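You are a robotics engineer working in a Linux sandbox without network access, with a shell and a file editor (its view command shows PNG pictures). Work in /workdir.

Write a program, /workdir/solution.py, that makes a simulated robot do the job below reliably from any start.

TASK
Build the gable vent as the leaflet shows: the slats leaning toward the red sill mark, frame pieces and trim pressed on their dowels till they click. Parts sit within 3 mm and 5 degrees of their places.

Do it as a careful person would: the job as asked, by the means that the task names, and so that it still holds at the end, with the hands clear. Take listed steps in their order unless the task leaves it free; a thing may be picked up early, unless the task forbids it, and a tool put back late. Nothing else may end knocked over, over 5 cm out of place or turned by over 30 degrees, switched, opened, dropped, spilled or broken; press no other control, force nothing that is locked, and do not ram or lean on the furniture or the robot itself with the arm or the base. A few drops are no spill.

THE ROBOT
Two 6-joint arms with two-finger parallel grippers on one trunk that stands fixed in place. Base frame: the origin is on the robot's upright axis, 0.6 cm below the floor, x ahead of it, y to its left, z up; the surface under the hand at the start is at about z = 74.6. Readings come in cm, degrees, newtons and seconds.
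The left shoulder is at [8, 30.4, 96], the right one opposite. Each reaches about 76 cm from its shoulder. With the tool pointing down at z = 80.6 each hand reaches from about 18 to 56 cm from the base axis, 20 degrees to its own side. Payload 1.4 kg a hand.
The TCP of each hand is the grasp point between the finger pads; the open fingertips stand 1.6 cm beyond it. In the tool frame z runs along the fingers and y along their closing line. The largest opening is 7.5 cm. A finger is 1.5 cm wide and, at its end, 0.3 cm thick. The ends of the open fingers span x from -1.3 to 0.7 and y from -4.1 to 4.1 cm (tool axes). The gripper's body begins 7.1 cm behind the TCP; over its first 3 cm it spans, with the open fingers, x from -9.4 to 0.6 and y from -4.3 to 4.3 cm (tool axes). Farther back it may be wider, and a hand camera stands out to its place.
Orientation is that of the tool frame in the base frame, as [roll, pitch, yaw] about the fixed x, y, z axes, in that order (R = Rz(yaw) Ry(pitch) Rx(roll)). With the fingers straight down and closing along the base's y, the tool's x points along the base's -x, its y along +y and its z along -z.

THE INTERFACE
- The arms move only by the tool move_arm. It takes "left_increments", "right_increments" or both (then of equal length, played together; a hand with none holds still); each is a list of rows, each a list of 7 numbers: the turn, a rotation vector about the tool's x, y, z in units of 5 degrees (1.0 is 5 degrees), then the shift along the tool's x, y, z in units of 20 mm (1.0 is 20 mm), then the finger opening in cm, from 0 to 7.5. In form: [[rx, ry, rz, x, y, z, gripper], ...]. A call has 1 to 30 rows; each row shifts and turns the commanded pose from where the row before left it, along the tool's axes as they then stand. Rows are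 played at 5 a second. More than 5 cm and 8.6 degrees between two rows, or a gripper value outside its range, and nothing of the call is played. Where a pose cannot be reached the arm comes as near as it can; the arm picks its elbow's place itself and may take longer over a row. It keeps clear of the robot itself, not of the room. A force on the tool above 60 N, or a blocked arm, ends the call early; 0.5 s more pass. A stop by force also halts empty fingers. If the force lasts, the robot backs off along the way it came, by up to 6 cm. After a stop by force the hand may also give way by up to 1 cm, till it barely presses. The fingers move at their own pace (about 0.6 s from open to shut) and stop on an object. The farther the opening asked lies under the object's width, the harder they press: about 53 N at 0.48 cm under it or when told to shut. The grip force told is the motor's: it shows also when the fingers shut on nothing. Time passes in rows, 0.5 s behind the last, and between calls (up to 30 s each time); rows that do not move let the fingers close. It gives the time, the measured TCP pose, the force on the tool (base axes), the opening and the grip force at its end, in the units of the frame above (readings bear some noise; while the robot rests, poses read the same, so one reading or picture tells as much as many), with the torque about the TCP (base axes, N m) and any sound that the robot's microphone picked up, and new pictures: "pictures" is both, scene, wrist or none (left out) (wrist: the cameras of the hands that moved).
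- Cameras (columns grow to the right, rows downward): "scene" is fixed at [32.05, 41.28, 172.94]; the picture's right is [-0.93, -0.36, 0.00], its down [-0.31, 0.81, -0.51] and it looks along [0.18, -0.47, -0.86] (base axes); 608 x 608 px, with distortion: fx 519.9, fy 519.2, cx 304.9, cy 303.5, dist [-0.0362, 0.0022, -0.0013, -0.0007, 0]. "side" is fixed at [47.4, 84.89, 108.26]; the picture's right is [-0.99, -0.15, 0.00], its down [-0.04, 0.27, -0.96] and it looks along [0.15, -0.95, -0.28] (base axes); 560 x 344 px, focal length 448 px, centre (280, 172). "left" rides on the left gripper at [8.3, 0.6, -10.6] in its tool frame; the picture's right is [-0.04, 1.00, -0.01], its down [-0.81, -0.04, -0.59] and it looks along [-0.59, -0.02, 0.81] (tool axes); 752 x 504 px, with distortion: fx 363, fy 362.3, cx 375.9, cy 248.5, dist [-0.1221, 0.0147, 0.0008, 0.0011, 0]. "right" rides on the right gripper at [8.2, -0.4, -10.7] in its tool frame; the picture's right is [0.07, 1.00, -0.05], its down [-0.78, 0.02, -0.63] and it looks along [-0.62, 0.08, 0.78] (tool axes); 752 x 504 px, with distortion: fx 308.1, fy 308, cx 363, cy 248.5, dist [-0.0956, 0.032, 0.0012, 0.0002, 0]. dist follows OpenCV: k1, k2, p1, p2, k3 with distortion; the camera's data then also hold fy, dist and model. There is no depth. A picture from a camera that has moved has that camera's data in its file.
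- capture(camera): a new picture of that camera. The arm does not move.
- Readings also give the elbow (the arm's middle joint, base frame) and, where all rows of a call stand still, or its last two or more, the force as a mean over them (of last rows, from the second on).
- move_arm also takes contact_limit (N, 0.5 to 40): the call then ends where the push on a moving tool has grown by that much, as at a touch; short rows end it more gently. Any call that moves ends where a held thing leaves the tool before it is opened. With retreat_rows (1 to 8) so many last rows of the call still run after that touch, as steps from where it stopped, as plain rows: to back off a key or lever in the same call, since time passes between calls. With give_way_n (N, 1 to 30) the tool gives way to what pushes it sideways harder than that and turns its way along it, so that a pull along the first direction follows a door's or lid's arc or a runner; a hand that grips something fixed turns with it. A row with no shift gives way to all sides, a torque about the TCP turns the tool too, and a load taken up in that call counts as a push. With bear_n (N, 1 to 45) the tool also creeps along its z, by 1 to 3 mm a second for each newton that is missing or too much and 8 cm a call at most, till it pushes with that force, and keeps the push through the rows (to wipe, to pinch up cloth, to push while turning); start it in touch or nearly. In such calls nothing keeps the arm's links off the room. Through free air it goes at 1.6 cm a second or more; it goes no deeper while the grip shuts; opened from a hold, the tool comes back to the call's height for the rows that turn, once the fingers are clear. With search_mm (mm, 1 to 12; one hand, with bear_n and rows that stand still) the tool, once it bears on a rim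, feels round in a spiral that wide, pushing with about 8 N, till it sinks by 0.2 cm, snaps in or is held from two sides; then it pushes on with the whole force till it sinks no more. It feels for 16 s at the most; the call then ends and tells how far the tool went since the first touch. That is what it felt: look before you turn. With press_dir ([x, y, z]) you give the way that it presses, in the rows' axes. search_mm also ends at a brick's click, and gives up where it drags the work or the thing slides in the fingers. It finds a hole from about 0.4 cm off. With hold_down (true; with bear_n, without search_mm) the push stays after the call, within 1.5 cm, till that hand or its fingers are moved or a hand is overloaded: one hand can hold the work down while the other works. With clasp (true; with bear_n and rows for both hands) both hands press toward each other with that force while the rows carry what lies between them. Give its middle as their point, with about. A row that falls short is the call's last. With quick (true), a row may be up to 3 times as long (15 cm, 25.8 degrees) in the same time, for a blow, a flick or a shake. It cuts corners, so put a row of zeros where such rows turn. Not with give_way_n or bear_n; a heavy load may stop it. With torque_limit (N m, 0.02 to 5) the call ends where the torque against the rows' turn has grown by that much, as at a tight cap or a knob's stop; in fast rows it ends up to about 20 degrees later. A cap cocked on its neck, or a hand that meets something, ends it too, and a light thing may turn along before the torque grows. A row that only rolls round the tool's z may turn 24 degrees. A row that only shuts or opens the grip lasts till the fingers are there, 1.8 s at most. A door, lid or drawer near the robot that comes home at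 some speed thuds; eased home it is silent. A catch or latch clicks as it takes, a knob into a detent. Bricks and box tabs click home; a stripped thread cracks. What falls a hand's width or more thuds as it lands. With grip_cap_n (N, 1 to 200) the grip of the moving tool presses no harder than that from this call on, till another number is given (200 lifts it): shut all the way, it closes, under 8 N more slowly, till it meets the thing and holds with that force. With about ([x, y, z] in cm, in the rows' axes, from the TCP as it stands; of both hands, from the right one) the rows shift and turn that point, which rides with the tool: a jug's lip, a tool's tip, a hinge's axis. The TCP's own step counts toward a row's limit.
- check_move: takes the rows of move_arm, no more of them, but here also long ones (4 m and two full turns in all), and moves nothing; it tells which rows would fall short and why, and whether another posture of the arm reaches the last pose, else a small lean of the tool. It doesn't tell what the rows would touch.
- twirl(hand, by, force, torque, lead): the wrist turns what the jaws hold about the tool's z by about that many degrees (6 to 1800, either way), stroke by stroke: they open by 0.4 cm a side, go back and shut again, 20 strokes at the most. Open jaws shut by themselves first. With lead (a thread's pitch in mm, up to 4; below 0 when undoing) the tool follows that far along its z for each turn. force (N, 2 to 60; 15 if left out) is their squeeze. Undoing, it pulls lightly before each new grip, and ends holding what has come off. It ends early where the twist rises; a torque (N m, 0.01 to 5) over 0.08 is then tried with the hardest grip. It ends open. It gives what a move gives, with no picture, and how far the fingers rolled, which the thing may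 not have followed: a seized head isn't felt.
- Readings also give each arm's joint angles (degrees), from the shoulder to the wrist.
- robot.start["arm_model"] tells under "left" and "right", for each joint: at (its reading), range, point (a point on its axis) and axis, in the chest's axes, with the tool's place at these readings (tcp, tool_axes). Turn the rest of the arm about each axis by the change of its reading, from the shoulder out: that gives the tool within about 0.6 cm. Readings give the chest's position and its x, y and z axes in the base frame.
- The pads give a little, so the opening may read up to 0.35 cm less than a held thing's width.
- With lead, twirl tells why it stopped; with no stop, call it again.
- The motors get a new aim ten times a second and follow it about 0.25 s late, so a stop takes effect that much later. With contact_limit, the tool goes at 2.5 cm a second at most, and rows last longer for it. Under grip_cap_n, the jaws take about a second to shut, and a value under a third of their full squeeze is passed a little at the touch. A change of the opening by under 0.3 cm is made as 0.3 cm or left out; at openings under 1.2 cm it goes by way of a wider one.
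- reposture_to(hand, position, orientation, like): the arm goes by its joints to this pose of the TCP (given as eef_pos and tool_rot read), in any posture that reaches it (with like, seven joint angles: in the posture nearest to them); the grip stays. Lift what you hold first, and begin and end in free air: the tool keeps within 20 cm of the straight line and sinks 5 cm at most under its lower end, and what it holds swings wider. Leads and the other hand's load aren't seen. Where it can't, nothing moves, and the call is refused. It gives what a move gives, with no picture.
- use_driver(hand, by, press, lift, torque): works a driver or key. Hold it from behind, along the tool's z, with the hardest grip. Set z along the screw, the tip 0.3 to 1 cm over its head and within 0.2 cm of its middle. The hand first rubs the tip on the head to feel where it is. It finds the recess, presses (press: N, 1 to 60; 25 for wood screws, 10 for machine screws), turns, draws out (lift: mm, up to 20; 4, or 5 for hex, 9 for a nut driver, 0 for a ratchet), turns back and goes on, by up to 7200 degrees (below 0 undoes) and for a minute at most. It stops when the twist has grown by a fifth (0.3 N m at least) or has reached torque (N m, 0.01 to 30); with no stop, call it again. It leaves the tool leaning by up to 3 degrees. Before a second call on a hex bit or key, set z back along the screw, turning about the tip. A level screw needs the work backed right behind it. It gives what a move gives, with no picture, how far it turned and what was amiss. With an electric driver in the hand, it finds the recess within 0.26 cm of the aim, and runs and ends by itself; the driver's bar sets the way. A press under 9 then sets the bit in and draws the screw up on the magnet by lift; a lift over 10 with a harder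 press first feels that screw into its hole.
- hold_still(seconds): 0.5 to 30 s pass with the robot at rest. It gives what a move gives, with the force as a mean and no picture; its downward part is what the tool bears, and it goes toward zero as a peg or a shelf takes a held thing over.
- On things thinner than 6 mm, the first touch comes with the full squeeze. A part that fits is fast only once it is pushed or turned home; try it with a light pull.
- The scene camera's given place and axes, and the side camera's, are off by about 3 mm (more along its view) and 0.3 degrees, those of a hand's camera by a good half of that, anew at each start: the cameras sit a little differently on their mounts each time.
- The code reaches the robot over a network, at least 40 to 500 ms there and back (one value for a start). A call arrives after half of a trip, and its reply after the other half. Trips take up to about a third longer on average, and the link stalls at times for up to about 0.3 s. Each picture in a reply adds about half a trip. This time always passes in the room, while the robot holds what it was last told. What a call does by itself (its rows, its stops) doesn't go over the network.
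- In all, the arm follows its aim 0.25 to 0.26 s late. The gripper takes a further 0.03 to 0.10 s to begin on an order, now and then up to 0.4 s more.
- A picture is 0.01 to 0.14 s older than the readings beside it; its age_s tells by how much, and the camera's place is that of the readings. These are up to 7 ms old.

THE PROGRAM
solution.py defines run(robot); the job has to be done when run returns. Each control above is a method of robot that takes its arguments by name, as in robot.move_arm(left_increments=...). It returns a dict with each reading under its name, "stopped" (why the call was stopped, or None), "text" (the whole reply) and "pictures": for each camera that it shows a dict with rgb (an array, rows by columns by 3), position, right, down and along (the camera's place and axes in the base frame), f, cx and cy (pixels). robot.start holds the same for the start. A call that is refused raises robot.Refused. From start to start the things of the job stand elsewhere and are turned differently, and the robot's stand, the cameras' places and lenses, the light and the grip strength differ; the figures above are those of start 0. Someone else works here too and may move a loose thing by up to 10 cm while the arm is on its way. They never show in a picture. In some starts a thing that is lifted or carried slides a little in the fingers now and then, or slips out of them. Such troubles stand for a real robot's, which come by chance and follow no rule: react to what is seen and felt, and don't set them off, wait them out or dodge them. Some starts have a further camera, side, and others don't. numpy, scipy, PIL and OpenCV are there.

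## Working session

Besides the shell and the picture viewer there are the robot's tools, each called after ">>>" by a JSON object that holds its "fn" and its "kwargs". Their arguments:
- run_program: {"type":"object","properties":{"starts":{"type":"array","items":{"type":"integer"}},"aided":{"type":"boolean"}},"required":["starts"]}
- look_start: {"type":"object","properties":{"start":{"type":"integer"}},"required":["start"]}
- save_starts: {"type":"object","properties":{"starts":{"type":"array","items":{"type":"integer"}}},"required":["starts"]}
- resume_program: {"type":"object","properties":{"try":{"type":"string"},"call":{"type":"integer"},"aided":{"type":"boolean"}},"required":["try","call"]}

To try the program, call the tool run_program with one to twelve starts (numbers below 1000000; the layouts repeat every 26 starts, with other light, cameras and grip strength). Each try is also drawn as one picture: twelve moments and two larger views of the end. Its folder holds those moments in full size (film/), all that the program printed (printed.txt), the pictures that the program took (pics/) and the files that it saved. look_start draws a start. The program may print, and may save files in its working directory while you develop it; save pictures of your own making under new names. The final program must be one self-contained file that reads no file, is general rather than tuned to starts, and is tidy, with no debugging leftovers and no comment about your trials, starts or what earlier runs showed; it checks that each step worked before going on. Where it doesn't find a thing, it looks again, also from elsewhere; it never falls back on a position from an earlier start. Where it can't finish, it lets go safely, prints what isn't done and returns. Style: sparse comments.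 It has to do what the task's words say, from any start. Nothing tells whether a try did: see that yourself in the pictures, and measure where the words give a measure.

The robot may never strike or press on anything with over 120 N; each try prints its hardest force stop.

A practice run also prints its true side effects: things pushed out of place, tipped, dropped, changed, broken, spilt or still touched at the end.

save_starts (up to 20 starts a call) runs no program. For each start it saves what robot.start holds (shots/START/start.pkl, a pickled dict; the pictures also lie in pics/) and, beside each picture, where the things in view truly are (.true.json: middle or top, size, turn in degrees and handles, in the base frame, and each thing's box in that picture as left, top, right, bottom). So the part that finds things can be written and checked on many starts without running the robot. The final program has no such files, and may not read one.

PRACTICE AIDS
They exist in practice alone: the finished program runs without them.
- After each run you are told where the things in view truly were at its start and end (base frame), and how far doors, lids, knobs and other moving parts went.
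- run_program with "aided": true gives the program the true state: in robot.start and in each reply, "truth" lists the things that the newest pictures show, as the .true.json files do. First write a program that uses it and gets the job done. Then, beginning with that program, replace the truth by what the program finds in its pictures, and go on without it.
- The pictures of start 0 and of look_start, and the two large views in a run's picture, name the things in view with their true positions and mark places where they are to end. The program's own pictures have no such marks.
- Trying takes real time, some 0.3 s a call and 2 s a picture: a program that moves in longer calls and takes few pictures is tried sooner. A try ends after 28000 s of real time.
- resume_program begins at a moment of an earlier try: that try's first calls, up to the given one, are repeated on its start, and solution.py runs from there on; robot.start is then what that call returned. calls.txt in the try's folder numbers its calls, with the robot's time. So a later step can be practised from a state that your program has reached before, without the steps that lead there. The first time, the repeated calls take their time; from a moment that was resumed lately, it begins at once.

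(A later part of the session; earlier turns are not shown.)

View /workdir/v/m.png

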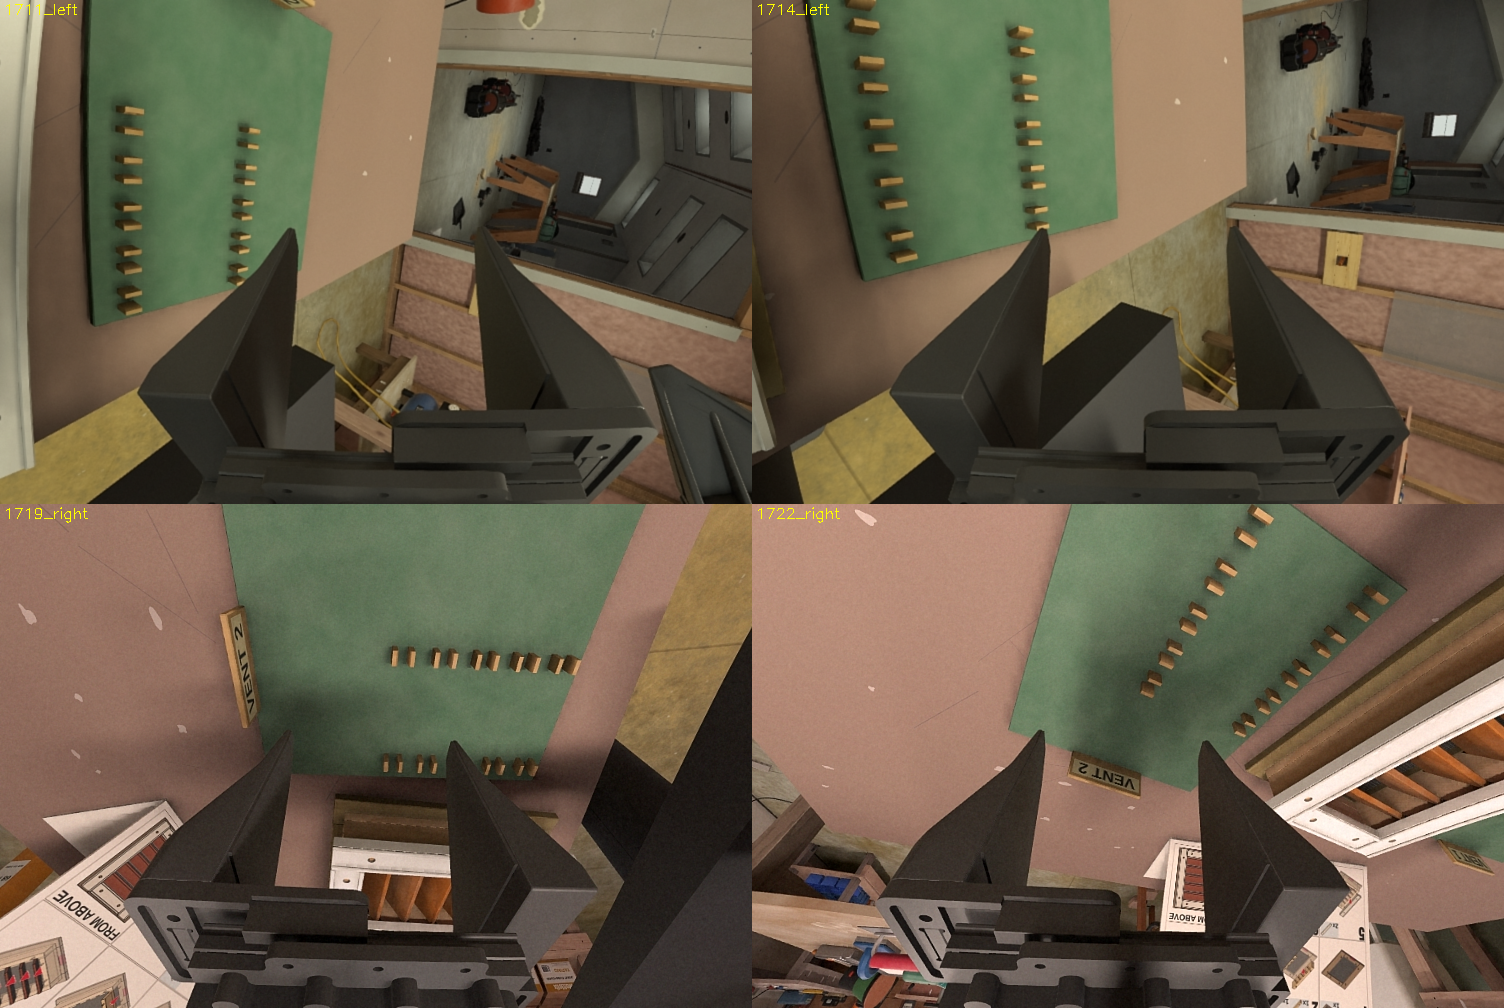

